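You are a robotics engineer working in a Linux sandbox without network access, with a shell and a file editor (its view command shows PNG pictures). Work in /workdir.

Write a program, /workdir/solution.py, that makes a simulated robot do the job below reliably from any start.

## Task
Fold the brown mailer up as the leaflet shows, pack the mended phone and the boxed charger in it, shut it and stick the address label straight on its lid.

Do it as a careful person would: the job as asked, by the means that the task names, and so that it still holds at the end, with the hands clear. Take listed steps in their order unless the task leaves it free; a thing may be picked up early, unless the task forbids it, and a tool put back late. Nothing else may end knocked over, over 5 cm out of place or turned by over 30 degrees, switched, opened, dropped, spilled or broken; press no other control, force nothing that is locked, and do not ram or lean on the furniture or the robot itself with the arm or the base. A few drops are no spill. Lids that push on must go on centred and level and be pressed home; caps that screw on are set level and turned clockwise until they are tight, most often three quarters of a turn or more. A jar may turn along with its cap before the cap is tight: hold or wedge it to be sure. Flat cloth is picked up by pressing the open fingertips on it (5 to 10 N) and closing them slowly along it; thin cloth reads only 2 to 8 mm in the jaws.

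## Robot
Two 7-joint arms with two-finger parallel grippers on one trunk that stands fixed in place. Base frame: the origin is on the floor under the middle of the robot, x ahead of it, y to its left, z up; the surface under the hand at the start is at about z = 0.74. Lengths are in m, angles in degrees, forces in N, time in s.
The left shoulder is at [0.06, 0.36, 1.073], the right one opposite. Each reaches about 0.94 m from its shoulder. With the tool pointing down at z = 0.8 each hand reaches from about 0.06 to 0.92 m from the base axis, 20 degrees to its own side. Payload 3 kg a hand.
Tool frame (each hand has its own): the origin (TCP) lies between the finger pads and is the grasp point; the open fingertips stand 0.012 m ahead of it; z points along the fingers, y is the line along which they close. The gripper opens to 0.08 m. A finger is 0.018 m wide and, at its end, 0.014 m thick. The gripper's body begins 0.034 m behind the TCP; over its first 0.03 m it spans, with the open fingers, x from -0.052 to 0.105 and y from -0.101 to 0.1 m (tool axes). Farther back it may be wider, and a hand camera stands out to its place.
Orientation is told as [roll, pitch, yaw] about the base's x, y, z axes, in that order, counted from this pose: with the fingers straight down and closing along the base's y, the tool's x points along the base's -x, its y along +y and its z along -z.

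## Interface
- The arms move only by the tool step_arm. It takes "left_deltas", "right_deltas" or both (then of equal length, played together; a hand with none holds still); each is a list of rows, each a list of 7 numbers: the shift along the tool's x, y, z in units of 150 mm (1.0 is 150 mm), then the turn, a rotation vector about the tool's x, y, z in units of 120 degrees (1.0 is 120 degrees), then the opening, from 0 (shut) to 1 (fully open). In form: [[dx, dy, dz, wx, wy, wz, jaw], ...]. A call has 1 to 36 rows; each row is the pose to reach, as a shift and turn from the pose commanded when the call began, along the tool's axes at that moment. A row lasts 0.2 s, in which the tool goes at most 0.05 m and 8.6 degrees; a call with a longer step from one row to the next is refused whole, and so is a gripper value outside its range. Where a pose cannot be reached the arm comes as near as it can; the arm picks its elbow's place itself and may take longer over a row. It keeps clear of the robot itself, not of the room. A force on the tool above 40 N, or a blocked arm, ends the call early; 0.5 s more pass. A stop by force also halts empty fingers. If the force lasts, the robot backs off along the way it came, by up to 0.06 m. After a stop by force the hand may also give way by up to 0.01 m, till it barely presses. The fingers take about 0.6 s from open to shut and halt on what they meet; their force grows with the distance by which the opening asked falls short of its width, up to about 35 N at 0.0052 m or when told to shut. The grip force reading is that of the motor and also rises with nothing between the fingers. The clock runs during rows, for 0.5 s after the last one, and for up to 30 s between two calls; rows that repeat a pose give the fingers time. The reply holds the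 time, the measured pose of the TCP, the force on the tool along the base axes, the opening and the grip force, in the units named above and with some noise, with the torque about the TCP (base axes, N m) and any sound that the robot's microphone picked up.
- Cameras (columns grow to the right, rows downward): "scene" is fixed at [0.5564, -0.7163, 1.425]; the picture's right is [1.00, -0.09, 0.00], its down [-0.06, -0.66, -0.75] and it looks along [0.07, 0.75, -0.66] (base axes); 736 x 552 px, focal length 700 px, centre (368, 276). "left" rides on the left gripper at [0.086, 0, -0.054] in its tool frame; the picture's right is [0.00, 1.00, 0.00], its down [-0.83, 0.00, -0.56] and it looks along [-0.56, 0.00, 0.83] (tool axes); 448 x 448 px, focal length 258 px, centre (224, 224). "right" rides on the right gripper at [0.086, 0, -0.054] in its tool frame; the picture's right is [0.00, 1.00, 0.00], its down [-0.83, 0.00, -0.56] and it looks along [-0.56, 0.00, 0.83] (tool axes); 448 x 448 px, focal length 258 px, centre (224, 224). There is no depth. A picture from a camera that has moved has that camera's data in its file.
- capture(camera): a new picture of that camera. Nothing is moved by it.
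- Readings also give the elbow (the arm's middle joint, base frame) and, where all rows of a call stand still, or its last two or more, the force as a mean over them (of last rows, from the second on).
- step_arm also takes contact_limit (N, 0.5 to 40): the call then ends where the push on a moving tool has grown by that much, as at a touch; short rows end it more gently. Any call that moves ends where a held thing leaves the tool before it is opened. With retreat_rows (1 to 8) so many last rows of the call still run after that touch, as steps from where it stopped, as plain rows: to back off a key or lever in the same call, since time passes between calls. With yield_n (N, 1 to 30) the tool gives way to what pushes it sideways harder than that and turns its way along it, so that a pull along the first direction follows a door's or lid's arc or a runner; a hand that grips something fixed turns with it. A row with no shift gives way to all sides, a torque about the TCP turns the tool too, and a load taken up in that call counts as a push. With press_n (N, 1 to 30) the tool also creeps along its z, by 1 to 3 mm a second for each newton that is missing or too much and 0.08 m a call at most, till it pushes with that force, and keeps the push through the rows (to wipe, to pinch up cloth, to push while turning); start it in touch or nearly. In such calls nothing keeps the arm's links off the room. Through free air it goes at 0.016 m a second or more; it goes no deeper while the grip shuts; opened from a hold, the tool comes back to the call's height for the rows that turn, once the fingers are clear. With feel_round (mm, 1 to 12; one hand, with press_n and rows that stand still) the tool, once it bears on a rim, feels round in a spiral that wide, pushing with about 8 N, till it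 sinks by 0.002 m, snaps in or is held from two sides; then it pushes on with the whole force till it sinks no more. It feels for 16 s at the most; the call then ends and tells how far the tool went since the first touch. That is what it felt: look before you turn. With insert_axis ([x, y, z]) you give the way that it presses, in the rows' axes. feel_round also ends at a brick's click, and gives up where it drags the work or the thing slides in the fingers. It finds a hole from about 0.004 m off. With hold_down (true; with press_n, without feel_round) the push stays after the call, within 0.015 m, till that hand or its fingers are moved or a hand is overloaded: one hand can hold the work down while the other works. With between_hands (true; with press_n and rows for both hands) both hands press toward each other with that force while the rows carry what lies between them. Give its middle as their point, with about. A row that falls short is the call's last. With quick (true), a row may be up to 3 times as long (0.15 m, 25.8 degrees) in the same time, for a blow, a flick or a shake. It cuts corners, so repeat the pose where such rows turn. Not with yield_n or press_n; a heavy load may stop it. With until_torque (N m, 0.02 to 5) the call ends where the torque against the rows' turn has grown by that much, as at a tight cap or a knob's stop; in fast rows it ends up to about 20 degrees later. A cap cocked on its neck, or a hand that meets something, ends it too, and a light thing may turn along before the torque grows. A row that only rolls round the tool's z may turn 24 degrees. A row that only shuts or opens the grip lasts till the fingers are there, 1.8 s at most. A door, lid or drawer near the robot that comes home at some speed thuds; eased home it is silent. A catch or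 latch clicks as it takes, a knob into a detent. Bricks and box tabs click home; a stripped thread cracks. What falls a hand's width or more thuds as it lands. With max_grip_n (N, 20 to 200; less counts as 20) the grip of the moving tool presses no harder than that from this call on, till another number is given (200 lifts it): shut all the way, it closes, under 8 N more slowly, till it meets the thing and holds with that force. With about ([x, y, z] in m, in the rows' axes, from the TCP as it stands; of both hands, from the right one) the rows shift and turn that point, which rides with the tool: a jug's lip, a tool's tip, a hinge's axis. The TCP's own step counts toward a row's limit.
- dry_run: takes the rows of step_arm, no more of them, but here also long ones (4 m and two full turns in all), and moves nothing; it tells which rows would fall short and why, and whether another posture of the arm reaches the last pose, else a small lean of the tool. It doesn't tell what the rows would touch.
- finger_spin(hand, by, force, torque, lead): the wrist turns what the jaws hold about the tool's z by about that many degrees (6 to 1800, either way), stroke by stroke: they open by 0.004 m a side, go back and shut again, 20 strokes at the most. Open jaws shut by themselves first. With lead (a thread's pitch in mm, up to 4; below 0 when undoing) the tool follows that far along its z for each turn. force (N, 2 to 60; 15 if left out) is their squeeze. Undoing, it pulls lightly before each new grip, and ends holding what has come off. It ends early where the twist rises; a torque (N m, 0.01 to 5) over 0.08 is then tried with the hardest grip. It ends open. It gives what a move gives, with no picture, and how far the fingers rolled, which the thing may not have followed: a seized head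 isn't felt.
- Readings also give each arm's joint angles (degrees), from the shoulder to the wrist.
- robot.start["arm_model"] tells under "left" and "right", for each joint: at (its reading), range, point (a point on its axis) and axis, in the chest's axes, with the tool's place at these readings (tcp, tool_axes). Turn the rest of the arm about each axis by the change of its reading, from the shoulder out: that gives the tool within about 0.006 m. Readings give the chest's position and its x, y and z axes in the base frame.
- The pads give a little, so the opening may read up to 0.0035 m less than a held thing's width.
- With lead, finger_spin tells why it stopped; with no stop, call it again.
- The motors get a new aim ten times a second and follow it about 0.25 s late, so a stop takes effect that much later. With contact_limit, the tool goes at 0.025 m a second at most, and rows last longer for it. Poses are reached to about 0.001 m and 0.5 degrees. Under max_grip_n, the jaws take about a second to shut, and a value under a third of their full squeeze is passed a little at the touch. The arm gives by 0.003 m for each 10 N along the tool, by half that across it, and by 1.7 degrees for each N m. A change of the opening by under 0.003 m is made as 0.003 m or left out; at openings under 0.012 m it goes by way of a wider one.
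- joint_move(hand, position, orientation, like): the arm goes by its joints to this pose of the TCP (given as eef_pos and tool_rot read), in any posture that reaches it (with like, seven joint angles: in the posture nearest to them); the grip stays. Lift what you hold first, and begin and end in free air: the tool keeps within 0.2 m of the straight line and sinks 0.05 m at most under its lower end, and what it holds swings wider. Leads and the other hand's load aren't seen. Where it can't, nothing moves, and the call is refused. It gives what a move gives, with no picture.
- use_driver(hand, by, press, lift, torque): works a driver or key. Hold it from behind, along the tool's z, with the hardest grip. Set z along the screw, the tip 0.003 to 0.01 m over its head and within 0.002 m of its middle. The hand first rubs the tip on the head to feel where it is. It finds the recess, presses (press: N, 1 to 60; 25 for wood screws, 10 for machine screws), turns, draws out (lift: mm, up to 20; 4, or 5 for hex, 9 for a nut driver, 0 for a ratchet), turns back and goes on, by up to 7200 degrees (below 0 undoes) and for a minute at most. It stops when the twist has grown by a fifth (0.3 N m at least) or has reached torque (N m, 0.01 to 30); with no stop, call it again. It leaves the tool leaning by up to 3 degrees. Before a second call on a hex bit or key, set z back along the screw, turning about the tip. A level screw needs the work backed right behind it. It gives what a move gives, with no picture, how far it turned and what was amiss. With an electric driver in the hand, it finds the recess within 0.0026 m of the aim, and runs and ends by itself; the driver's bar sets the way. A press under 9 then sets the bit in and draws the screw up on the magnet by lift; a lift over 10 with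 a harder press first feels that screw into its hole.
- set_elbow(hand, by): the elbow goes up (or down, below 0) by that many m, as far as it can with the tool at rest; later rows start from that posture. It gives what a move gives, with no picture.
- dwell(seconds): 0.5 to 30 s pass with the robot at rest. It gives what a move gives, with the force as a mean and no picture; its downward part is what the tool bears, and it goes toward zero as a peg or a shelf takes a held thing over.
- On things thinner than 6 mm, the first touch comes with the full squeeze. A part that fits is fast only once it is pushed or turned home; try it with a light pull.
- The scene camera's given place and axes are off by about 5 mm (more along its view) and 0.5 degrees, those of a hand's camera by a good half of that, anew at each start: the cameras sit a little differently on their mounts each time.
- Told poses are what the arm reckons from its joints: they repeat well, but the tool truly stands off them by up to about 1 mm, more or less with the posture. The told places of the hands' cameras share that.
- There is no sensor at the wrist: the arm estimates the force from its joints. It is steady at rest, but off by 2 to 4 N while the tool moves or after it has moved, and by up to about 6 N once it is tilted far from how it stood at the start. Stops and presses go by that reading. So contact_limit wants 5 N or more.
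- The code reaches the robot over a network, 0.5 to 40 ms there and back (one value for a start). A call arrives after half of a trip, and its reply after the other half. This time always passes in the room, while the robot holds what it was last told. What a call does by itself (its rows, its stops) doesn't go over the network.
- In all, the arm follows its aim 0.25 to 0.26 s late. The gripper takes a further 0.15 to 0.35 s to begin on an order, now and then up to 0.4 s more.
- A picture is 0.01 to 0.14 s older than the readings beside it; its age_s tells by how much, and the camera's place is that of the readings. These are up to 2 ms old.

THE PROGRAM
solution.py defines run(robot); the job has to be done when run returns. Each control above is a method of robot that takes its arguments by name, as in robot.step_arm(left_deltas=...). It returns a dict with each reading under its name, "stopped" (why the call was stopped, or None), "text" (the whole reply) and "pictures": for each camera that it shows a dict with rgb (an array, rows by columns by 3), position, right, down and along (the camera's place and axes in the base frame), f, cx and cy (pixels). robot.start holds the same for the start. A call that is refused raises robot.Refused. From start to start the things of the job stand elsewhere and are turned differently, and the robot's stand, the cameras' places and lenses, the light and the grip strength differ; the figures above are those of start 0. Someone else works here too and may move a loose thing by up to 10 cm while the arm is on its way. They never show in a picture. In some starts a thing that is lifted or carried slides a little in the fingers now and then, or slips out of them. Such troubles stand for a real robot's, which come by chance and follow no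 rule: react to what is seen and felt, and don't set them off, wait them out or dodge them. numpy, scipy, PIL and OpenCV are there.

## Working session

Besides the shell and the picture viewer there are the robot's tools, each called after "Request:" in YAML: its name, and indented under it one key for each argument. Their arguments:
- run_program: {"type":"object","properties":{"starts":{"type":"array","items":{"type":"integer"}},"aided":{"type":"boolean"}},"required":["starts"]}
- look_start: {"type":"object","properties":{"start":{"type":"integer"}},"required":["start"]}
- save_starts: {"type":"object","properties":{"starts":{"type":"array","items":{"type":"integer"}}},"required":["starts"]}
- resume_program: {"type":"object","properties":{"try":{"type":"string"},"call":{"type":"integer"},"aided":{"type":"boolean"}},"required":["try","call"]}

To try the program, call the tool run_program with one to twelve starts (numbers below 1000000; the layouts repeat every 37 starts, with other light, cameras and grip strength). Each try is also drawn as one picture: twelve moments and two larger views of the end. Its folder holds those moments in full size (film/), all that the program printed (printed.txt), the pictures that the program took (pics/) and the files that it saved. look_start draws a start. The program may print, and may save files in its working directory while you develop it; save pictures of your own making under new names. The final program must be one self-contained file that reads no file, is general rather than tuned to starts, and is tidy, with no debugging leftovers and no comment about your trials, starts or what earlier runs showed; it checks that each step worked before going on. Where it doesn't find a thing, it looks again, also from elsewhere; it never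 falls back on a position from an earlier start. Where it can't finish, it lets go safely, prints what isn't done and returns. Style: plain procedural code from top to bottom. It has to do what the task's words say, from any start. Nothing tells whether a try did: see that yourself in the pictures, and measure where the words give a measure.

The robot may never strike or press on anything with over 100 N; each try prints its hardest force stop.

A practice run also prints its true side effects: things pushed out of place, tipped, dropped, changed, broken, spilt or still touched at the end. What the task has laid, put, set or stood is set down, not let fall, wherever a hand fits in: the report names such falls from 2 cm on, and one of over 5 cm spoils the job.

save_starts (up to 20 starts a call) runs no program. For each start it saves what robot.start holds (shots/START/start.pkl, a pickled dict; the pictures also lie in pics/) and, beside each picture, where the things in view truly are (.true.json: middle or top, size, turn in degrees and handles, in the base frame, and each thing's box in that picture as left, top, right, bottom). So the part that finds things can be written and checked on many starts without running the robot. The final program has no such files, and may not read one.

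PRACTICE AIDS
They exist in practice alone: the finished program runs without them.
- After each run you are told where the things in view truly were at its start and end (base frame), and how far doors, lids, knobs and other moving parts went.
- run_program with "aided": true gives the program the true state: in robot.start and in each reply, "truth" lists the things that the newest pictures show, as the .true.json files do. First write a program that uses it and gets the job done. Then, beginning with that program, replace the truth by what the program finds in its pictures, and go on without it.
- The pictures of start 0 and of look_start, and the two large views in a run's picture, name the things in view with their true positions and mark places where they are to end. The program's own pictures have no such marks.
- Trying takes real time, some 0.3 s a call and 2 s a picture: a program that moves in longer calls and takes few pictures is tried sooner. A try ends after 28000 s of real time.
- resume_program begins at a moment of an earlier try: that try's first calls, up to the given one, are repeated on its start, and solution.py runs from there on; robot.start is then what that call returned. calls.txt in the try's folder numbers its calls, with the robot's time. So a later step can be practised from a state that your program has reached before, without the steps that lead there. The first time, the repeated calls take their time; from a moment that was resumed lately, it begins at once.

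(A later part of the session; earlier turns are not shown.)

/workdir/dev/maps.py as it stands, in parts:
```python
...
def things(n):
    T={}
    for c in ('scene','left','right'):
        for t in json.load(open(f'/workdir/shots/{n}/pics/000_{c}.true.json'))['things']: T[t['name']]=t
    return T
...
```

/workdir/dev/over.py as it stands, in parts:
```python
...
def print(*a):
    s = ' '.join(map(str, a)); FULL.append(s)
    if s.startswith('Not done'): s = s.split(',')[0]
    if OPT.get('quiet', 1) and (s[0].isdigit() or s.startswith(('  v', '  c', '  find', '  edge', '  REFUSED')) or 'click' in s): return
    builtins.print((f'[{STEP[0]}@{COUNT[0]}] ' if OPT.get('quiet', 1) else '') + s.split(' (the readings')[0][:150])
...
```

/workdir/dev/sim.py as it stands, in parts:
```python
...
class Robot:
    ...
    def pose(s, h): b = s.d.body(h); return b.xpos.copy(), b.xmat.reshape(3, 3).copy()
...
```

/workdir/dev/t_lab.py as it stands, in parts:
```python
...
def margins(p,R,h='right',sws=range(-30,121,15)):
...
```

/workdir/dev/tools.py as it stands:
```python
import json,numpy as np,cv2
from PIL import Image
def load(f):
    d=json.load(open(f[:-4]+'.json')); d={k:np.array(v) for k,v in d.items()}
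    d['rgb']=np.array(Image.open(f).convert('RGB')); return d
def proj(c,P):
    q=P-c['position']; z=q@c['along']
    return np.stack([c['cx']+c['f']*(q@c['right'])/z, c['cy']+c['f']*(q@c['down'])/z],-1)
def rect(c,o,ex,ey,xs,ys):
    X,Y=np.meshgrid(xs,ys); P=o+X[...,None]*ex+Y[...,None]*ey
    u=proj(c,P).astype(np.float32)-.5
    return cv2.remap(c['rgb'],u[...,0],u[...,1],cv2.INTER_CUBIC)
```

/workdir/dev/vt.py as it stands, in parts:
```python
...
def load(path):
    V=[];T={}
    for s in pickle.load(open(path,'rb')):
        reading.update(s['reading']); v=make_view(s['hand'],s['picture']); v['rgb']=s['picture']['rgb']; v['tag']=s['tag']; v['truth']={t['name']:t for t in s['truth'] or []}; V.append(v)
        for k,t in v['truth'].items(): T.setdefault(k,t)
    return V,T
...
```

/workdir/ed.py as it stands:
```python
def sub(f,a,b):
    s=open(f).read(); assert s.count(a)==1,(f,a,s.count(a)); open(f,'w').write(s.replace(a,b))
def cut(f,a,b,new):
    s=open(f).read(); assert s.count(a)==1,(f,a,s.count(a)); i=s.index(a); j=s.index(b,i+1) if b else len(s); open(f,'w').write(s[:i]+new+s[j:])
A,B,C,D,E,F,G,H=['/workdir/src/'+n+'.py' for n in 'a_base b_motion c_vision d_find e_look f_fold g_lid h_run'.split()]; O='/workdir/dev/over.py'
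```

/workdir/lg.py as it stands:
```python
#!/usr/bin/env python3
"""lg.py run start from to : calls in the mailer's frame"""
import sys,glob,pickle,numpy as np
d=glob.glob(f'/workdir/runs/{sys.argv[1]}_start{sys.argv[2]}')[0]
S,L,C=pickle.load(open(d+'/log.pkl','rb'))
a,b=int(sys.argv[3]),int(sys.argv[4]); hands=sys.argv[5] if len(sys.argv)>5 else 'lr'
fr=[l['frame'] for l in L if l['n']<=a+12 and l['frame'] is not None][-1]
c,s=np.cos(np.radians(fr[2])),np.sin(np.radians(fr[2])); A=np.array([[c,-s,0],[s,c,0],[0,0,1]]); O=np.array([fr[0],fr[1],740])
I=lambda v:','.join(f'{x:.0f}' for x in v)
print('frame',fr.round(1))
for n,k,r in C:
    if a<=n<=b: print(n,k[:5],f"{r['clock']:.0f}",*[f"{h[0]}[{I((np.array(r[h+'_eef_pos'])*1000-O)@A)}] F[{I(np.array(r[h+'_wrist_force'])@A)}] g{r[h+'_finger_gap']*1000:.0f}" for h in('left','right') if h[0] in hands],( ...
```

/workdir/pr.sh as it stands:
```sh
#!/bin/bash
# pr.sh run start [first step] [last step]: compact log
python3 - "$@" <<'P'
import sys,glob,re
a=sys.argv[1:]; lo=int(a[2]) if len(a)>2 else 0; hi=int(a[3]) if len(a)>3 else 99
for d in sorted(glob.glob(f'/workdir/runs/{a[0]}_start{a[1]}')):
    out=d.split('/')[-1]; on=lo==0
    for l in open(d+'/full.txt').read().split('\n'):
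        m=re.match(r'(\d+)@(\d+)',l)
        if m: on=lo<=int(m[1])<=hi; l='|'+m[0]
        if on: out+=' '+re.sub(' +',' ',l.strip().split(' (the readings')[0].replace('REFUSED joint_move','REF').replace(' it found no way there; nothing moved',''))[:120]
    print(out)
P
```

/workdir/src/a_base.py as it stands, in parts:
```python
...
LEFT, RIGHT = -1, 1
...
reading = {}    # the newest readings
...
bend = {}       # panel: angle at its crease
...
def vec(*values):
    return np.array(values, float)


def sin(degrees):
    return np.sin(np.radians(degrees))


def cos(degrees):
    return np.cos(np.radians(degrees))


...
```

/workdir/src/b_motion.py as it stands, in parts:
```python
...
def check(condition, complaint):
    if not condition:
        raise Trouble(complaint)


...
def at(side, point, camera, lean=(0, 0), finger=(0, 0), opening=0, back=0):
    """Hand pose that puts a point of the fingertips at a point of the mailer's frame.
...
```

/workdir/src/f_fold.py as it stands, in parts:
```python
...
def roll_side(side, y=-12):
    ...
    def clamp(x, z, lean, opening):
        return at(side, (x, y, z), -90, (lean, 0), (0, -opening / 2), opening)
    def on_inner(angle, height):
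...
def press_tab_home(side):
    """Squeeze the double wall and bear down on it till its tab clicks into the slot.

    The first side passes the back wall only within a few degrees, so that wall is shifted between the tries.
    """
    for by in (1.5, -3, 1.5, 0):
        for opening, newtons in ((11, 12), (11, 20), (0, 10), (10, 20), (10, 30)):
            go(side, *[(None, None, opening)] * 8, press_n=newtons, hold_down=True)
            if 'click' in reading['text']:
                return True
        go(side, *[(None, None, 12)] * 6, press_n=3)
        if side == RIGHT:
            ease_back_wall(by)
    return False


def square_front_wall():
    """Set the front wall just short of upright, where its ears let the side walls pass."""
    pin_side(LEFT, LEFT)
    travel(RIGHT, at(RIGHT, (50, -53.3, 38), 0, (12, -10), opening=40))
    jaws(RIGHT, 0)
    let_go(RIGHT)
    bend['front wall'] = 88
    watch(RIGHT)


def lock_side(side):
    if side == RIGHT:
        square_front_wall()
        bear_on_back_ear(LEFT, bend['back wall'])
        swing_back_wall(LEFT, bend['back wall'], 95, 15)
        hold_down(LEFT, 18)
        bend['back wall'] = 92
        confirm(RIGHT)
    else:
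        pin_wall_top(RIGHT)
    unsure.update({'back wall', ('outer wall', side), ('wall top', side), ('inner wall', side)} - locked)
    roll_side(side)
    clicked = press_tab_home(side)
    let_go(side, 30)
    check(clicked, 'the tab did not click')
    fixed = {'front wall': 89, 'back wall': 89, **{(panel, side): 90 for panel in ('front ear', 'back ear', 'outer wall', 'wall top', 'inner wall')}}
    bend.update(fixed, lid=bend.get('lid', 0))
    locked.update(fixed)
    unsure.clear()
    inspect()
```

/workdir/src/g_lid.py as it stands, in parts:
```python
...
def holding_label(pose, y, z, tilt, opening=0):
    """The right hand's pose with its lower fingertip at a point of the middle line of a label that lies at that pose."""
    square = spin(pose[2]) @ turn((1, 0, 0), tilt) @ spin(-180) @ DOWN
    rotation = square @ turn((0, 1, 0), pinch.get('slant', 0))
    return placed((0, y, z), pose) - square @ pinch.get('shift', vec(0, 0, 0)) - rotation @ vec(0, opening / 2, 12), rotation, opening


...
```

```bash
cd /workdir && python3 - <<'P'
import pickle,glob,sys,numpy as np
for d in sorted(glob.glob(f'/workdir/runs/06[678]_start*')):
    try: S,L,C=pickle.load(open(d+'/log.pkl','rb'))
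    except: continue
    if 16 not in S: continue
    n0=S[15][0]; n1=S[16][0]
    ls=[l for l in L if n0<l['n']<n1 and l['frame'] is not None]
    l=ls[0]; fr=ls[1]['frame']; c,s=np.cos(np.radians(fr[2])),np.sin(np.radians(fr[2])); A=np.array([[c,-s,0],[s,c,0],[0,0,1]])
    t=[t for t in l['truth'] if t['name']=='brown mailer']
    O=np.r_[np.array(t[0]['centre'][:2])*1000,740]
    e=((fr[:2]-O[:2])@A[:2,:2]).round(0); k=l['n']; I=lambda v:','.join(f'{x:.0f}' for x in v)
    out=[f"[{I((np.array(r['left_eef_pos'])*1000-O)@A)}]F[{I(np.array(r['left_wrist_force'])@A)}]g{r['left_finger_gap']*1000:.0f}" for n,kk,r in C if n in (k+4,k+5)]
    T={}
    for l in ls[-2:]: T.update({t['name'].replace('brown mailer ',''):round(t['now']) for t in l['truth'] if 'now' in t})
    print(d.split('/')[-1].replace('_start','/'),I(e),*out,[n-k for n,kk,r in C if k<n<n1 and 'click' in r['text']],[T.get(p) for p in ('left wall top','left inner wall','right wall top')])
P
./lg.py 068 18 305 335 | cut -c1-90
```

```text
066/1 -0,1 [-82,-12,50]F[3,1,1]g25 [-86,-12,42]F[9,-0,3]g12 [17] [88, 92, 87]
066/11 1,-0 [-81,-12,50]F[-0,-0,4]g26 [-86,-13,40]F[3,1,5]g11 [15] [87, 92, 88]
066/19 -2,2 [-83,-10,49]F[2,2,2]g26 [-89,-10,40]F[2,1,5]g10 [18] [88, 92, 88]
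066/25 -0,-0 [-83,-11,50]F[-1,-1,2]g25 [-87,-11,41]F[5,1,6]g11 [18] [87, 92, 87]
066/33 1,0 [-81,-11,51]F[-1,3,2]g26 [-85,-11,44]F[-1,-1,9]g12 [17] [88, 91, 85]
066/34 0,-0 [-83,-11,50]F[2,-1,2]g26 [-85,-11,43]F[8,2,10]g14 [17] [88, 92, 87]
066/5 1,1 [-82,-10,50]F[-3,-1,5]g25 [-86,-11,42]F[-0,-2,8]g10 [17] [88, 91, 88]
066/6 0,-1 [-82,-13,50]F[-1,2,3]g25 [-86,-13,43]F[2,-1,10]g12 [17] [87, 92, 87]
066/7 -1,-0 [-84,-13,50]F[-1,0,1]g27 [-85,-13,43]F[5,0,7]g15 [15] [87, 92, 87]
067/0 0,0 [-82,-11,50]F[1,-0,1]g28 [-86,-12,42]F[3,1,6]g11 [17] [87, 92, 86]
067/1 0,-0 [-82,-13,50]F[-1,-0,2]g26 [-87,-13,41]F[3,1,7]g12 [17] [87, 92, 87]
067/10 -1,0 [-83,-12,50]F[1,-0,1]g28 [-88,-11,41]F[6,-1,6]g11 [17] [88, 91, 87]
067/12 1,0 [-81,-12,50]F[-2,1,2]g27 [-85,-12,42]F[-1,0,10]g12 [17] [88, 91, 86]
067/16 2,0 [-81,-12,50]F[1,1,4]g26 [-85,-11,43]F[3,3,10]g13 [17] [88, 91, 87]
067/19 -1,1 [-82,-11,50]F[-2,1,2]g25 [-86,-12,43]F[5,-1,8]g12 [17] [88, 92, 87]
067/2 1,0 [-80,-13,50]F[-1,0,2]g27 [-85,-12,43]F[2,-0,10]g13 [17] [88, 91, 87]
067/3 1,0 [-81,-11,50]F[-2,1,3]g27 [-85,-12,42]F[1,-0,11]g12 [17] [88, 91, 86]
067/34 0,-0 [-81,-11,50]F[0,1,2]g27 [-85,-11,43]F[8,-1,8]g14 [17] [87, 92, 87]
067/8 2,2 [-81,-10,49]F[-0,1,2]g26 [-86,-11,42]F[1,4,5]g11 [17] [88, 91, 85]
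067/9 1,0 [-82,-12,50]F[-0,0,2]g26 [-86,-11,43]F[3,-3,8]g12 [17] [88, 91, 86]
068/13 2,2 [-81,-10,49]F[-3,2,4]g26 [-85,-10,42]F[0,2,10]g14 [17] [87, 92, 88]
068/14 -0,-0 [-82,-13,50]F[-2,2,4]g25 [-86,-13,42]F[3,1,7]g12 [17] [88, 91, 87]
068/15 3,1 [-80,-11,52]F[-2,1,1]g27 [-80,-11,51]F[-4,1,5]g27 [13] [89, 90, 88]
068/17 -0,1 [-83,-12,49]F[1,1,2]g26 [-87,-12,41]F[8,1,2]g12 [17] [88, 92, 87]
068/18 -0,0 [-83,-13,50]F[0,-0,1]g25 [-86,-13,41]F[3,-1,3]g11 [17] [88, 91, 87]
068/19 -1,2 [-83,-10,49]F[2,0,2]g25 [-87,-10,43]F[6,-1,9]g12 [17] [87, 92, 87]
068/20 1,1 [-81,-11,50]F[-0,-2,2]g26 [-84,-11,42]F[9,-3,6]g15 [17] [88, 92, 87]
068/21 -2,2 [-84,-11,50]F[-0,1,2]g25 [-87,-11,42]F[7,-1,6]g12 [17] [88, 92, 88]
068/23 0,-1 [-81,-12,50]F[-1,-0,-1]g26 [-87,-12,43]F[1,-1,7]g11 [14] [80, 100, 87]
068/24 0,1 [-82,-11,50]F[-0,-0,2]g26 [-86,-11,42]F[4,-1,7]g11 [15] [88, 91, 87]
068/26 0,1 [-82,-11,51]F[-3,-2,2]g26 [-85,-11,42]F[2,-2,7]g12 [17] [88, 92, 87]
068/4 -1,2 [-82,-9,49]F[-0,-1,0]g27 [-87,-9,41]F[5,-0,8]g11 [17] [87, 92, 84]
frame [541.8 -13.  270.3]
305 step_ 554 l[-134,16,62] F[1,-2,8] g80 r[89,-12,29] F[6,-2,20] g12 
306 step_ 556 l[-134,16,62] F[1,-2,9] g80 r[89,-12,29] F[7,-4,28] g12 
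307 step_ 558 l[-134,17,62] F[0,-3,10] g80 r[88,-13,29] F[3,1,5] g13 
308 step_ 560 l[-134,18,62] F[-1,-4,8] g80 r[88,-13,29] F[3,0,4] g13 
309 step_ 562 l[-134,17,62] F[0,-3,9] g80 r[88,-13,29] F[3,-1,12] g12 
310 step_ 564 l[-134,17,62] F[0,-3,9] g80 r[88,-13,29] F[5,-3,20] g12 
311 step_ 566 l[-134,18,62] F[0,-2,9] g80 r[89,-13,29] F[2,0,10] g9 
312 step_ 568 l[-134,17,62] F[-1,-4,9] g80 r[87,-13,27] F[4,-3,22] g12 
313 step_ 570 l[-134,18,62] F[-1,-4,9] g80 r[87,-13,27] F[3,-3,19] g31 
314 step_ 571 l[-134,18,62] F[-1,-4,10] g80 r[88,-13,68] F[-0,-1,-2] g31 
315 step_ 572 l[-134,18,156] F[1,0,-3] g80 r[88,-13,68] F[-0,-1,-2] g31 
316 step_ 574 l[-133,18,156] F[1,1,-3] g80 r[88,-12,151] F[-0,1,0] g31 
317 joint 576 l[-133,18,156] F[1,0,-2] g80 r[139,-14,292] F[-0,0,-1] g31 
318 step_ 578 l[-133,18,156] F[1,-0,-2] g80 r[139,-14,292] F[-1,-0,-0] g80 
319 joint 580 l[-139,-12,292] F[-1,1,-2] g80 r[139,-13,292] F[-2,0,1] g80 
322 joint 583 l[-140,-12,292] F[0,1,-1] g80 r[135,-25,160] F[-0,-0,2] g80 
323 step_ 585 l[-139,-12,292] F[-0,1,-1] g80 r[134,-26,83] F[-0,-1,1] g80 
324 step_ 588 l[-140,-12,292] F[-0,1,-1] g80 r[134,-26,75] F[0,-0,2] g80 stopped in row 14
325 step_ 590 l[-140,-13,292] F[-0,1,-1] g80 r[133,-26,74] F[3,-1,22] g79 
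327 joint 592 l[-230,-27,160] F[-0,-1,2] g80 r[133,-26,74] F[4,-1,21] g79 
328 step_ 594 l[-230,-27,22] F[0,-0,0] g0 r[133,-26,74] F[3,-1,22] g80 
329 step_ 597 l[-230,-28,15] F[0,0,-0] g0 r[133,-26,74] F[3,-1,22] g80 stopped in row 12 (
330 step_ 598 l[-230,-27,18] F[0,0,-1] g0 r[133,-26,74] F[3,-1,21] g80 
331 step_ 598 l[-228,-26,18] F[0,1,-1] g0 r[133,-26,74] F[3,-1,22] g80 
332 step_ 599 l[-226,-27,16] F[0,1,0] g0 r[133,-26,74] F[3,-1,22] g80 
333 step_ 601 l[-220,-26,15] F[-5,1,0] g0 r[133,-26,74] F[3,-1,21] g80 
334 step_ 604 l[-192,-29,64] F[-5,-0,4] g0 r[133,-26,74] F[3,-1,21] g80 
335 step_ 605 l[-232,-28,30] F[-0,0,0] g0 r[133,-26,74] F[3,-2,21] g80 
```

```bash
cd /workdir && python3 - <<'P'
from ed import *
sub(F,"""    for by in (1.5, -3, 1.5, 0):
        for opening""","""    clicked = False
    for by in (1.5, -3, 1.5, 0):
        for opening""")
sub(F,"""            if 'click' in reading['text']:
                return True""","""            clicked = clicked or 'click' in reading['text']
            if clicked and opening == 10:
                return True""")
sub(F,"return at(side, (x, y, z), -90, (lean, 0), (0, -opening / 2), opening)","return at(side, (x + (side == RIGHT), y, z), -90, (lean, 0), (0, -opening / 2), opening)")
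sub(F,"(50, -53.3, 38)","(50, -53.7, 38)")
sub(F,"""def lock_side(side):
    if side == RIGHT:""","""def roll_and_latch(side):
    if side == RIGHT:""")
sub(F,"""    check(clicked, 'the tab did not click')
""","""    check(clicked, 'the tab did not click')


def lock_side(side):
    if bend['outer wall', side] < 82:
        roll_and_latch(side)
""")
P
cat > dev/t_pick.py <<'P'
import pickle,glob,sys,numpy as np
I=lambda v:','.join(f'{x:.0f}' for x in v)
for d in sorted(glob.glob(f'/workdir/runs/{sys.argv[1]}_start*')):
    try: S,L,C=pickle.load(open(d+'/log.pkl','rb'))
    except: continue
    if 23 not in S: continue
    n0=S[23][0]
    ls=[l for l in L if n0<l['n']]
    t=[t for t in ls[0]['truth'] if t['name']=='address label'][0]
    c,s=np.cos(np.radians(t['yaw'])),np.sin(np.radians(t['yaw'])); A=np.array([[c,-s,0],[s,c,0],[0,0,1]]); O=np.array(t['centre'])*1000
    k=ls[0]['n']; out=[]
    for n,kk,r in C:
        if k<n<=k+7 and kk=='step_arm' and len(out)<3:
            from scipy.spatial.transform import Rotation as Ro
            R=Ro.from_euler('xyz',r['right_tool_rot'],degrees=True).as_matrix()@np.diag([-1,1,-1.])
            tip=np.array(r['right_eef_pos'])*1000+R@np.array([0,r['right_finger_gap']*500,12])
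            p=(tip-O)@A
            out.append(f"[{p[0]:.1f},{p[1]:.1f},{p[2]:.1f}]F[{I(np.array(r['right_wrist_force'])@A)}]g{r['right_finger_gap']*1000:.1f}")
    t2=[t for l in ls[1:2] for t in l['truth'] if t['name']=='address label']
    print(d.split('/')[-1].replace('_start','/'),I(O),round(t['yaw']),f"tilt{np.degrees(np.arcsin(abs(R[2,2]))):.0f}",*out,'MISS' if 'not in the fingers' in open(d+'/full.txt').read().split('23@')[-1] else '')
P
python3 dev/t_pick.py '06[678]'
```

```text
066/11 761,-457,815 -76 tilt60 [1.2,-45.0,-12.4]F[0,-3,-1]g40.1 [1.4,-27.3,0.5]F[1,-1,-1]g12.0 [1.5,-20.2,7.1]F[1,-2,6]g0.2 
066/19 384,-476,815 -97 tilt60 [-1.8,-46.5,-11.9]F[0,-2,-1]g40.0 [-2.1,-28.4,1.0]F[-0,1,0]g12.1 [-2.0,-23.4,3.8]F[2,0,0]g0.3 
066/25 446,-300,815 -103 tilt75 [-1.3,-47.2,-12.0]F[-0,-1,1]g79.9 [-1.6,-27.5,1.6]F[-0,1,-1]g23.1 [-1.6,-15.2,5.8]F[0,3,4]g0.7 
066/33 786,-457,815 -53 tilt60 [1.7,-45.8,-12.7]F[4,-1,0]g40.0 [1.4,-27.5,0.8]F[2,1,-1]g12.0 [1.3,-22.5,3.9]F[1,1,-0]g0.3 
066/5 497,-406,815 -84 tilt60 [1.6,-46.5,-11.7]F[-0,0,-2]g40.0 [1.8,-28.7,0.9]F[1,2,-1]g12.2 [1.8,-23.5,3.9]F[0,1,-1]g0.3 
066/6 570,-370,815 -98 tilt59 [-0.7,-47.6,-11.6]F[-1,1,-2]g40.0 [-0.7,-29.4,1.0]F[-3,1,-2]g12.1 [-0.7,-19.8,9.2]F[-2,13,11]g0.6 
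066/7 763,-244,815 -61 tilt60 [-0.1,-46.8,-11.6]F[-0,-0,-2]g40.0 [-0.1,-29.2,1.3]F[0,-1,-2]g12.0 [-0.8,-24.3,4.5]F[-0,-2,-2]g0.4 
067/0 704,-330,815 -78 tilt60 [-0.5,-44.7,-12.2]F[-1,-1,-0]g40.0 [-0.5,-26.3,1.1]F[-0,1,-2]g11.2 [-0.7,-21.7,4.1]F[1,-1,-0]g0.2 
067/1 502,-303,815 -93 tilt60 [0.9,-46.7,-12.1]F[2,2,-0]g39.9 [1.3,-28.5,0.6]F[2,3,1]g11.9 [0.8,-23.4,3.9]F[3,1,0]g0.0 
067/10 598,-279,815 -62 tilt60 [-0.7,-45.3,-11.7]F[-3,4,-2]g39.6 [-0.5,-27.6,1.3]F[-4,2,-2]g12.0 [-0.7,-22.5,4.3]F[-3,4,-2]g0.4 
067/12 524,-486,815 -55 tilt60 [1.9,-45.9,-12.6]F[-2,-1,0]g40.1 [1.7,-27.9,0.9]F[-1,0,2]g11.9 [1.7,-23.6,3.0]F[-2,-0,2]g0.3 
067/16 642,-434,815 -72 tilt60 [0.7,-44.8,-11.5]F[-1,-1,0]g39.6 [1.1,-26.7,1.2]F[0,-1,0]g11.5 [0.5,-22.3,4.1]F[-0,-0,0]g0.0 MISS
067/19 384,-476,815 -97 tilt60 [-1.8,-45.1,-11.9]F[0,-1,0]g40.0 [-1.5,-26.9,1.1]F[1,-0,0]g11.5 [-1.4,-21.0,5.0]F[-1,7,5]g3.4 
067/2 684,-370,815 -94 tilt60 [1.2,-45.7,-12.6]F[-1,0,0]g39.8 [0.9,-27.0,0.9]F[-3,1,-2]g11.7 [0.5,-22.5,3.8]F[-1,-0,2]g0.5 
067/3 648,-375,815 -91 tilt59 [0.3,-43.4,-12.4]F[-2,2,0]g39.7 [0.8,-25.5,0.4]F[-1,1,-0]g11.6 [0.6,-17.8,9.7]F[0,8,13]g0.3 
067/34 734,-276,815 -120 tilt60 [0.6,-45.7,-12.0]F[2,2,2]g39.9 [0.3,-28.4,1.6]F[1,2,2]g12.1 [0.4,-23.2,3.8]F[1,2,3]g0.0 
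067/8 651,-333,815 -117 tilt59 [0.2,-43.4,-12.1]F[-0,1,1]g39.5 [-0.4,-25.7,1.4]F[1,1,2]g11.6 [-0.1,-18.6,7.7]F[2,5,11]g0.4 
067/9 599,-434,815 -67 tilt59 [-0.3,-43.8,-12.4]F[-1,1,0]g40.0 [0.0,-26.2,1.2]F[-0,1,1]g12.0 [-0.2,-16.6,9.4]F[4,14,13]g0.6 
068/13 653,-420,815 -95 tilt60 [-0.2,-44.2,-12.5]F[0,-1,-1]g39.7 [0.4,-26.0,0.8]F[1,-0,-0]g11.7 [0.1,-21.1,3.8]F[1,-2,1]g0.3 
068/14 701,-389,815 -119 tilt60 [0.2,-47.3,-12.5]F[3,-1,0]g40.0 [0.3,-29.2,0.9]F[-0,-1,1]g11.9 [0.2,-24.3,3.7]F[1,-0,1]g0.2 
068/15 542,-293,815 -92 tilt60 [-0.2,-44.8,-11.4]F[-0,-0,-1]g40.0 [-0.2,-26.7,1.9]F[0,2,-3]g12.0 [-0.3,-21.4,4.9]F[0,2,-3]g0.0 MISS
068/17 570,-398,815 -98 tilt59 [-2.5,-46.0,-12.8]F[-0,-1,0]g39.9 [-2.1,-27.8,0.5]F[-2,-1,-0]g11.9 [-2.1,-20.3,8.1]F[-1,5,12]g0.3 
068/18 672,-424,815 -76 tilt60 [0.3,-45.5,-12.1]F[1,-1,1]g40.1 [-0.4,-27.5,0.8]F[1,-2,0]g12.0 [-0.4,-22.5,3.7]F[0,-2,0]g0.2 
068/19 384,-476,815 -97 tilt59 [-1.7,-45.6,-11.9]F[1,-1,0]g39.7 [-1.7,-27.1,0.9]F[1,-0,-0]g11.8 [-1.7,-19.3,9.0]F[-3,13,20]g1.5 
068/20 502,-437,815 -90 tilt59 [-2.3,-45.7,-12.2]F[-1,1,-1]g40.0 [-1.6,-27.3,0.9]F[-0,1,-0]g12.1 [-1.6,-20.2,9.2]F[2,4,19]g0.2 
068/21 720,-388,815 -74 tilt60 [-2.0,-48.9,-12.7]F[1,1,-0]g40.0 [-1.8,-30.8,0.6]F[0,3,-0]g12.0 [-1.8,-25.6,3.6]F[0,2,-0]g0.0 MISS
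068/23 597,-350,815 -67 tilt59 [1.0,-46.0,-12.2]F[0,0,2]g39.6 [1.0,-27.2,1.6]F[0,2,0]g11.8 [0.7,-21.6,5.9]F[0,9,6]g4.1 
068/24 687,-350,815 -71 tilt59 [-1.2,-44.9,-12.6]F[-0,0,1]g40.0 [-1.4,-27.6,0.7]F[-0,1,1]g12.1 [-1.1,-23.4,5.6]F[-1,2,7]g3.5 
068/26 553,-334,815 -86 tilt59 [-2.0,-44.9,-12.4]F[4,3,0]g40.0 [-1.7,-27.0,1.1]F[3,3,-0]g12.0 [-1.5,-17.9,8.7]F[5,11,16]g0.8 
068/4 659,-254,815 -70 tilt60 [-0.5,-42.5,-11.5]F[-1,-0,-2]g40.0 [0.3,-24.7,1.3]F[-2,3,-1]g12.0 [-0.4,-20.0,3.8]F[-2,-0,-1]g0.4 
```

```bash
cd /workdir && cat dev/t_lab.py dev/arm.py; grep -l dry_run dev/*.py src/*.py
```

```text
import sys; sys.path.insert(0,'/workdir/dev')
import arm
from maps import things
for f in ('f_fold','g_lid'): exec(open(f'/workdir/src/{f}.py').read())
RG=np.array(arm.M['right']['range'])
def margins(p,R,h='right',sws=range(-30,121,15)):
    out=[]; q=vec(-50,60,70,130,-90,50,50)
    for sw in sws:
        best=None
        for q0 in (vec(-70,55,75,140,-80,60,0),vec(0,20,10,130,0,40,-45),vec(-40,50,50,140,-150,40,0),vec(-40,50,50,140,120,40,-100)):
            x,c=arm.ik(h,p/1000,R,sw,q0)
            if c>1e-3: continue
            x=wrap(x-RG.mean(1))+RG.mean(1); m=np.minimum(x-RG[:,0],RG[:,1]-x)
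            if best is None or m.min()>best[0]: best=(m.min(),m.argmin()+1,x)
        out.append(best)
    return out
def show(o): return ' '.join('  --  ' if b is None else f'{b[0]:3.0f}/{b[1]} ' for b in o)
import numpy as np, pickle
from scipy.spatial.transform import Rotation as Rot
from scipy.optimize import least_squares
M=pickle.load(open('/workdir/shots/2/start.pkl','rb'))['arm_model']
C=np.array([0,0,1.073])
def fk(h,q):
    m=M[h]; R=np.eye(3); t=np.zeros(3); pts=[]
    for a,p,ax,x in zip(m['at'],m['point'],m['axis'],q):
        p=np.array(p); pts.append(R@p+t+C); r=Rot.from_rotvec(np.array(ax)*np.radians(x-a)).as_matrix()
        t=t+R@(p-r@p); R=R@r
    return R@np.array(m['tcp'])+t+C, R@np.array(m['tool_axes']).T, np.array(pts)
def swivel(h,q):
    P=fk(h,q)[2]; s,e,w=P[0],P[3],P[4]; u=(w-s)/np.linalg.norm(w-s); up=np.array([0,0,1.])-u*u[2]; up/=np.linalg.norm(up); v=e-s
    return np.degrees(np.arctan2(v@np.cross(u,up),v@up))*(1 if h=='right' else -1)
def ik(h,p,R,sw,q0):
    def f(q):
        a,b,_=fk(h,q); return np.r_[(a-p)*1000,Rot.from_matrix(b@R.T).as_rotvec(degrees=True),swivel(h,q)-sw]
    r=least_squares(f,q0); return r.x,r.cost
src/ complete draft written. ./mk.py "dict(last=5,trace='kink',show='fwa')" [run step] builds with overlay dev/over.py (resume: prints call number); ./mk.py final = clean build.
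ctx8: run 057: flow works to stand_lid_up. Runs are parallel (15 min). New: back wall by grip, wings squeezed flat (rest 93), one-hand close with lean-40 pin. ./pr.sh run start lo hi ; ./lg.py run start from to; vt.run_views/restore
ctx9: fixes 1-8 of summary in; go() single hand; unsure set; pinch (label pose in fingers), lies_in_box, label_on_lid written (to be checked on pictures)
```

```bash
cd /workdir && ./pr.sh 068 19 23 24 | cut -c1-2500; ./pr.sh 068 21 23 24 | cut -c1-1500
```

```text
068_start19 |23@558 find la 0.93 @566 right hand out of reach, approached as far as the arm can: row 3 (row 3: the arm would meet the robot's body; short REF right @568 right hand out of reach, approached as far as the arm can: row 13 (row 13: joint 5, 6 at its end (1 is at the shoul Could not stick the label on: a pose is out of reach @569 right hand out of reach, approached as far as the arm can: row 5 (row 5: joint 5, 6 at its end (1 is at the shoulde REF right @573 right hand out of reach, approached as far as the arm can: row 11 (row 11: joint 5, 6 at its end (1 is at the shoul Could not stick the label on: a pose is out of reach @574 right hand out of reach, approached as far as the arm can: row 3 (row 3: joint 5, 6 at its end (1 is at the shoulde REF right @578 right hand out of reach, approached as far as the arm can: row 1 (row 1: joint 5, 6 at its end (1 is at the shoulde Could not stick the label on: a pose is out of reach @579 right hand out of reach, approached as far as the arm can: row 3 (row 3: joint 5, 6 at its end (1 is at the shoulde REF right @583 right hand out of reach, approached as far as the arm can: row 1 (row 1: joint 5, 6 at its end (1 is at the shoulde Could not stick the label on: a pose is out of reach @584 right hand out of reach, approached as far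 as the arm can: row 3 (row 3: joint 5, 6 at its end (1 is at the shoulde REF right @588 right hand out of reach, approached as far as the arm can: row 1 (row 1: joint 5, 6 at its end (1 is at the shoulde Could not stick the label on: a pose is out of reach @589 right hand out of reach, approached as far as the arm can: row 3 (row 3: joint 5, 6 at its end (1 is at the shoulde REF right @593 right hand out of reach, approached as far as the arm can: row 1 (row 1: joint 5, 6 at its end (1 is at the shoulde Could not stick the label on: a pose is out of reach T rwto=86 rwi=96 li=89 riwa=94 rowa=90 lwto=85 tu=91 fwa=89 lwi=96 bwa=91 lowa=90 liwa=94 Not done: stick the label on, press the label down real 1253 s
068_start21 |23@574 find la 0.94 ERR[-2.6 0.3 -0.6] Could not stick the label on: the label is not in the fingers v ERR[-2.9 2.2 0.9] tu=92 v ERR[-3. 2.2 1. ] find la 0.32 ERR[-64.1 438. -67.6] v label [-69. 66.7 -51.6] |24@598 v ERR[-3.3 1.2 0.6] find la 0.32 ERR[-62.9 438.2 -71.3] v label [-69.6 66.8 -54.9] Could not press the label down: the label does not lie straight on the lid v ERR[-3.8 1.7 0.9] v ERR[-3.4 1.5 0.9] find la 0.32 ERR[-63.7 438.4 -67.6] v label [-69.2 66.4 -51.5] Could not press the label down: the label does not lie straight on the lid v ERR[-3.7 1.8 0.9] v ERR[-3.1 1.5 0.5] find la 0.32 ERR[-63.2 438.6 -67.6] v label [-69.7 66.2 -51.2] Could not press the label down: the label does not lie straight on the lid v ERR[-3.7 1.7 0.9] v ERR[-3.6 1.5 0.9] find la 0.32 ERR[-63.2 438.6 -71.1] v label [-69.4 67. -54.9] Could not press the label down: the label does not lie straight on the lid v ERR[-3.5 1.9 0.8] v ERR[-3. 1.8 0.7] find la 0.32 ERR[-62.6 438.9 -71.4] v label [-69.7 66.8 -55.1] Could not press the label down: the label does not lie straight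 on the lid T rwto=86 lwto=85 rwi=96 lwi=96 lowa=90 rowa=90 liwa=94 riwa=93 li=92 fwa=89 tu=88 bwa=91 Not done: press the label down real 1370 s
```

```bash
cd /workdir && grep -h "find la" runs/06[78]_start*/full.txt | awk '{print $3}' | sort | uniq -c | tr '\n' ' '; echo; grep -n "STUCK_LABEL\|^LABEL" -A2 src/d_find.py | head -20; cat dev/vt.py | head -40; cat dev/maps.py | head -20
```

```text
      6 0.32       1 0.73       3 0.74       5 0.75      13 0.76      10 0.77       8 0.78       1 0.79       1 0.81       2 0.88       8 0.89       4 0.90       4 0.91       5 0.92       5 0.93       8 0.94       5 0.95       2 0.96       4 0.97 
10:LABEL = dict(name='label', size=(58, 76, 0), colour=BRIGHT, least=.72,
11-             marks=[(border(52, 70), BRIGHT, 1), (patch((-50, 50), (46, 96), 0, 20), DARK, .5),
12-                    (block((-50, -36, 36, 50), (2, 15, 30), [0]), DARK, .5)], floor=75)
13:STUCK_LABEL = dict(name='label', size=(58, 76, 0), colour=BRIGHT, least=.3, floor=62,
14-                   marks=[(border(52, 70), BRIGHT, 1), (border(68, 86), BROWN, 1), (border(52, 70), BROWN, -1)])
15-MAT = dict(name='mat', least=.1, marks=[(border(158, 278, 12, 25), BLUE, 1), (border(194, 314, 0, 25), BLUE, -1)])
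"""offline vision tests"""
import pickle,sys,time,glob
for f in ('a_base','b_motion','c_vision','d_find','e_look'): exec(compile(open(f'/workdir/src/{f}.py').read(),f,'exec'))
np.set_printoptions(precision=2,suppress=True,linewidth=200)
def measured(hand):
    return np.array(reading[NAME[hand] + '_eef_pos']) * 1000, Rotation.from_euler('xyz', reading[NAME[hand] + '_tool_rot'], degrees=True).as_matrix() @ DOWN
def gap(hand): return reading[NAME[hand] + '_finger_gap'] * 1000
for h in NAME: mount[h]=np.zeros(6)
def load(path):
    V=[];T={}
    for s in pickle.load(open(path,'rb')):
        reading.update(s['reading']); v=make_view(s['hand'],s['picture']); v['rgb']=s['picture']['rgb']; v['tag']=s['tag']; v['truth']={t['name']:t for t in s['truth'] or []}; V.append(v)
        for k,t in v['truth'].items(): T.setdefault(k,t)
    return V,T
def run_views(name,keep=lambda l:True):
    import json
    d=glob.glob(f'/workdir/runs/{name}')[0]; L=pickle.load(open(d+'/log.pkl','rb'))[1]; V=[]
    F=[f for f in sorted(glob.glob(d+'/pics/*.png'),key=lambda f:int(f.split('/')[-1].split('_')[0])) if '/000_' not in f]
    if len(F)>len(L):
        k=[i for i,f in enumerate(F) if 'scene' in f][:(len(F)-len(L))//3]; F=[f for i,f in enumerate(F) if not any(0<=i-j<3 for j in k)]
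    F=[f for f in F if 'scene' not in f]
    for l,f in zip([l for l in L if l['cam']!='scene'],F):
        assert l['cam'] in f,(l['cam'],f)
        if not keep(l): continue
        p=json.load(open(f[:-3]+'json')); p['rgb']=cv2.imread(f)[...,::-1].copy(); reading.update(l['reading'])
        v=make_view(LEFT if l['cam']=='left' else RIGHT,p); v.update(rgb=p['rgb'],log=l,truth={t['name']:t for t in l['truth'] or []}); V.append(v)
    return V
def restore(v):
    l=v['log']; mount.update(l['mount']); bend.clear(); bend.update(l['bend']); locked.clear(); locked.update(l['locked']); reading.update(l['reading'])
    if l['frame'] is not None: set_frame(l['frame'])
def start_views(n):
    sys.path.insert(0,'/workdir/dev'); from maps import things
    S=pickle.load(open(f'/workdir/shots/{n}/start.pkl','rb')); reading.update(S); V=[make_view(h,S['pictures'][NAME[h]]) for h in NAME]
    for v in V: v['rgb']=S['pictures'][NAME[v['hand']]]['rgb']
    return V,things(n)
def tp(t): return vec(t['centre'][0]*1000,t['centre'][1]*1000,t['yaw'])
def draw(v,outl,k=1,col=(0,255,255)):
    im=cv2.resize(v['rgb'],None,fx=k,fy=k,interpolation=cv2.INTER_CUBIC); hd=cv2.resize(v['hidden'],None,fx=k,fy=k)>0; im[hd]=im[hd]*.6+(80,0,0)
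    for o in outl: cv2.polylines(im,[cv2.convexHull(np.int32(((o+.5)*k-.5)*16))],1,col,1,cv2.LINE_AA,4)
    return im
import sys,json,numpy as np,cv2; sys.path.insert(0,'/workdir/dev')
from tools import *; from sim import PAN
def things(n):
    T={}
    for c in ('scene','left','right'):
        for t in json.load(open(f'/workdir/shots/{n}/pics/000_{c}.true.json'))['things']: T[t['name']]=t
    return T
if __name__=='__main__':
  out=[];k=.0036
  ys=np.arange(.62,-.62,-k); xs=np.arange(1.1,.28,-k)
  for n in range(int(sys.argv[1]),int(sys.argv[2])):
    im=np.zeros((len(xs),len(ys),3),np.uint8)
    for c in ('left','right','scene'):
        C=load(f'/workdir/shots/{n}/pics/000_{c}.png')
        if c!='scene': C['rgb'][290:]=0
        a=rect(C,np.array([0,0,.74]),np.array([0,1.,0]),np.array([1.,0,0]),ys,xs); m=(a.sum(2)>0)&((im.sum(2)==0)); im[m]=a[m]
    im=im[...,::-1].copy(); px=lambda P:np.int32(np.c_[(.62-P[:,1])/k,(1.1-P[:,0])/k])
    for nm,t in things(n).items():
        if 'size' not in t or 'centre' not in t: continue
        a=np.radians(t['yaw']);R=np.array([[np.cos(a),-np.sin(a)],[np.sin(a),np.cos(a)]])
```

```bash
cd /workdir && cat > /tmp/lab2.py <<'P'
exec(open('/workdir/dev/vt.py').read().split("if __name__")[0]) if False else None
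import pickle,sys,time,glob
for f in ('a_base','b_motion','c_vision','d_find','e_look'): exec(compile(open(f'/workdir/src/{f}.py').read(),f,'exec'))
exec(open('/workdir/dev/t_lab.py').read())
from multiprocessing import Pool
def one(n):
    t=things(n)['address label']; pose=vec(t['centre'][0]*1000,t['centre'][1]*1000,t['yaw']); s=f'{n} {pose.round(0)}'
    for tilt in (55,47,40,30):
        r=[]
        for y,z in ((-46,63),(10,150)):
            p,R,_=holding_label(pose,y,z,tilt,20/sin(tilt))
            o=[b for b in margins(p,R,sws=range(-30,91,20)) if b]
            b=max(o,key=lambda b:b[0]) if o else None
            r.append('  -- ' if b is None else f'{b[0]:3.0f}/{b[1]}')
        p,R,_=holding_label(pose,-46,63,tilt,20/sin(tilt)); w=p-210*R[:,2]-vec(60,-360,1073)
        s+=f' |{np.linalg.norm(w):.0f}'+''.join(r)
    return s
with Pool(8) as P: print('\n'.join(P.map(one,range(37))))
P
nproc; time python3 /tmp/lab2.py
```

```text
2
0 [ 704. -329.  -78.] |448  6/7 24/5 |462 21/2 41/5 |480 36/5 43/6 |512 46/6 54/7
1 [ 502. -303.  -93.] |267  2/5 15/4 |275  9/5 21/4 |288 17/4 27/4 |317 26/4 28/4
2 [ 684. -370.  -94.] |425  4/5 20/5 |439 18/5 36/5 |457 32/5 52/6 |489 51/4 56/4
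3 [ 648. -375.  -91.] |391  1/5 18/5 |404 15/5 33/5 |421 28/5 49/4 |454 46/4 49/4
4 [ 659. -254.  -70.] |414  6/5 21/5 |428 19/5 37/5 |444 31/5 44/2 |476 46/6 50/6
5 [ 497. -406.  -84.] |264  5/5 11/5 |271 10/5 21/5 |284 16/4 27/5 |312 25/4 27/4
6 [ 570. -370.  -98.] |321 -0/5 16/5 |332 12/5 29/4 |347 24/5 34/4 |378 33/5 36/4
7 [ 763. -244.  -61.] |527 16/2 35/2 |540 32/2 36/2 |557 33/2 39/6 |587 43/6 55/6
8 [ 651. -333. -117.] |435 37/5 44/5 |443 42/5 47/4 |456 46/6 48/4 |480 46/4 50/4
9 [ 599. -434.  -67.] |395 33/5 24/2 |402 29/5 39/6 |412 39/2 41/4 |435 39/4 41/4
10 [ 598. -279.  -62.] |368 16/5 22/5 |378 20/5 34/5 |392 27/5 41/4 |420 41/6 41/4
11 [ 761. -457.  -76.] |526 21/5 35/2 |539 32/2 36/2 |555 33/2 38/6 |584 42/6 56/6
12 [ 524. -486.  -55.] |402 23/2 26/2 |400 23/2 27/2 |402 28/4 27/2 |411 29/4 30/4
13 [ 653. -420.  -95.] |398  1/5 18/5 |412 16/5 34/5 |429 29/5 50/6 |461 47/4 51/4
14 [ 701. -389. -119.] |474 34/5 44/5 |484 41/5 56/5 |498 52/5 57/4 |525 54/4 60/4
15 [ 542. -293.  -92.] |302  3/5 17/5 |312 12/5 28/4 |327 21/5 34/4 |356 32/5 32/4
16 [ 642. -434.  -72.] |420 21/5 23/2 |429 21/2 42/2 |443 39/2 43/2 |469 40/2 45/2
17 [ 570. -398.  -98.] |320 -3/5 14/5 |331 10/5 29/5 |347 22/5 35/4 |378 33/4 36/4
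18 [ 672. -424.  -76.] |435 19/5 23/2 |447 20/2 42/2 |462 38/2 43/2 |491 41/6 47/6
19 [ 384. -476.  -97.] |191  3/4  4/4 |190  2/4  7/4 |198  3/4 13/4 |221 11/4 10/4
20 [ 502. -437.  -90.] |269  2/5 11/5 |277  9/5 22/5 |290 17/4 28/4 |319 26/4 28/4
21 [ 720. -388.  -74.] |475 19/5 23/5 |488 23/5 40/2 |504 36/2 41/2 |534 42/6 51/6
22 [ 497. -459.  -59.] |352 26/4 24/4 |351 30/4 24/4 |355 26/4 24/4 |367 25/4 26/4
23 [ 597. -350.  -67.] |367 21/5 24/5 |376 22/5 35/5 |389 28/5 40/4 |416 39/6 40/4
24 [ 687. -350.  -71.] |443 16/5 23/2 |455 20/2 41/2 |471 38/2 42/2 |501 42/6 49/7
25 [ 446. -300. -103.] |243  7/4 12/4 |244 11/4 17/4 |252 15/4 21/4 |275 17/5 18/4
26 [ 553. -334.  -86.] |303 -6/5 13/5 |314  8/5 27/5 |329 21/5 33/4 |360 31/4 33/4
27 [ 649. -447. -117.] |414 19/5 29/5 |426 27/5 42/5 |441 38/5 50/6 |470 47/4 51/4
28 [ 436. -397. -102.] |208 -4/5  6/4 |211 -0/5 10/4 |222  7/4 17/4 |249 14/4 21/4
29 [ 631. -298.  -81.] |378  1/5 17/5 |391 14/5 32/5 |408 27/5 47/4 |440 44/4 47/4
30 [ 625. -474.  -81.] |400 19/5 24/2 |411 22/2 39/5 |425 33/5 44/2 |453 41/2 45/2
31 [ 693. -425.  -95.] |436  4/5 20/5 |451 19/5 37/5 |468 33/5 49/6 |501 51/6 56/6
32 [ 710. -385.  -63.] |489 25/7 32/6 |499 33/2 39/2 |512 35/2 41/2 |537 39/6 48/6
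33 [ 786. -457.  -53.] |610 15/2 38/2 |617 33/2 37/2 |626 33/2 51/6 |644 48/2 51/2
34 [ 734. -276. -120.] |537 57/5 58/6 |545 58/5 64/4 |556 61/4 64/6 |578 60/6 64/6
35 [ 666. -348.  -68.] |428 21/5 23/2 |440 21/2 42/2 |454 39/2 43/2 |483 40/6 46/6
36 [ 660. -398.  -97.] |403  2/5 18/5 |417 16/5 34/5 |434 30/5 51/4 |467 47/4 52/4
real	2m0.208s
user	3m53.538s
sys	0m0.148s
```

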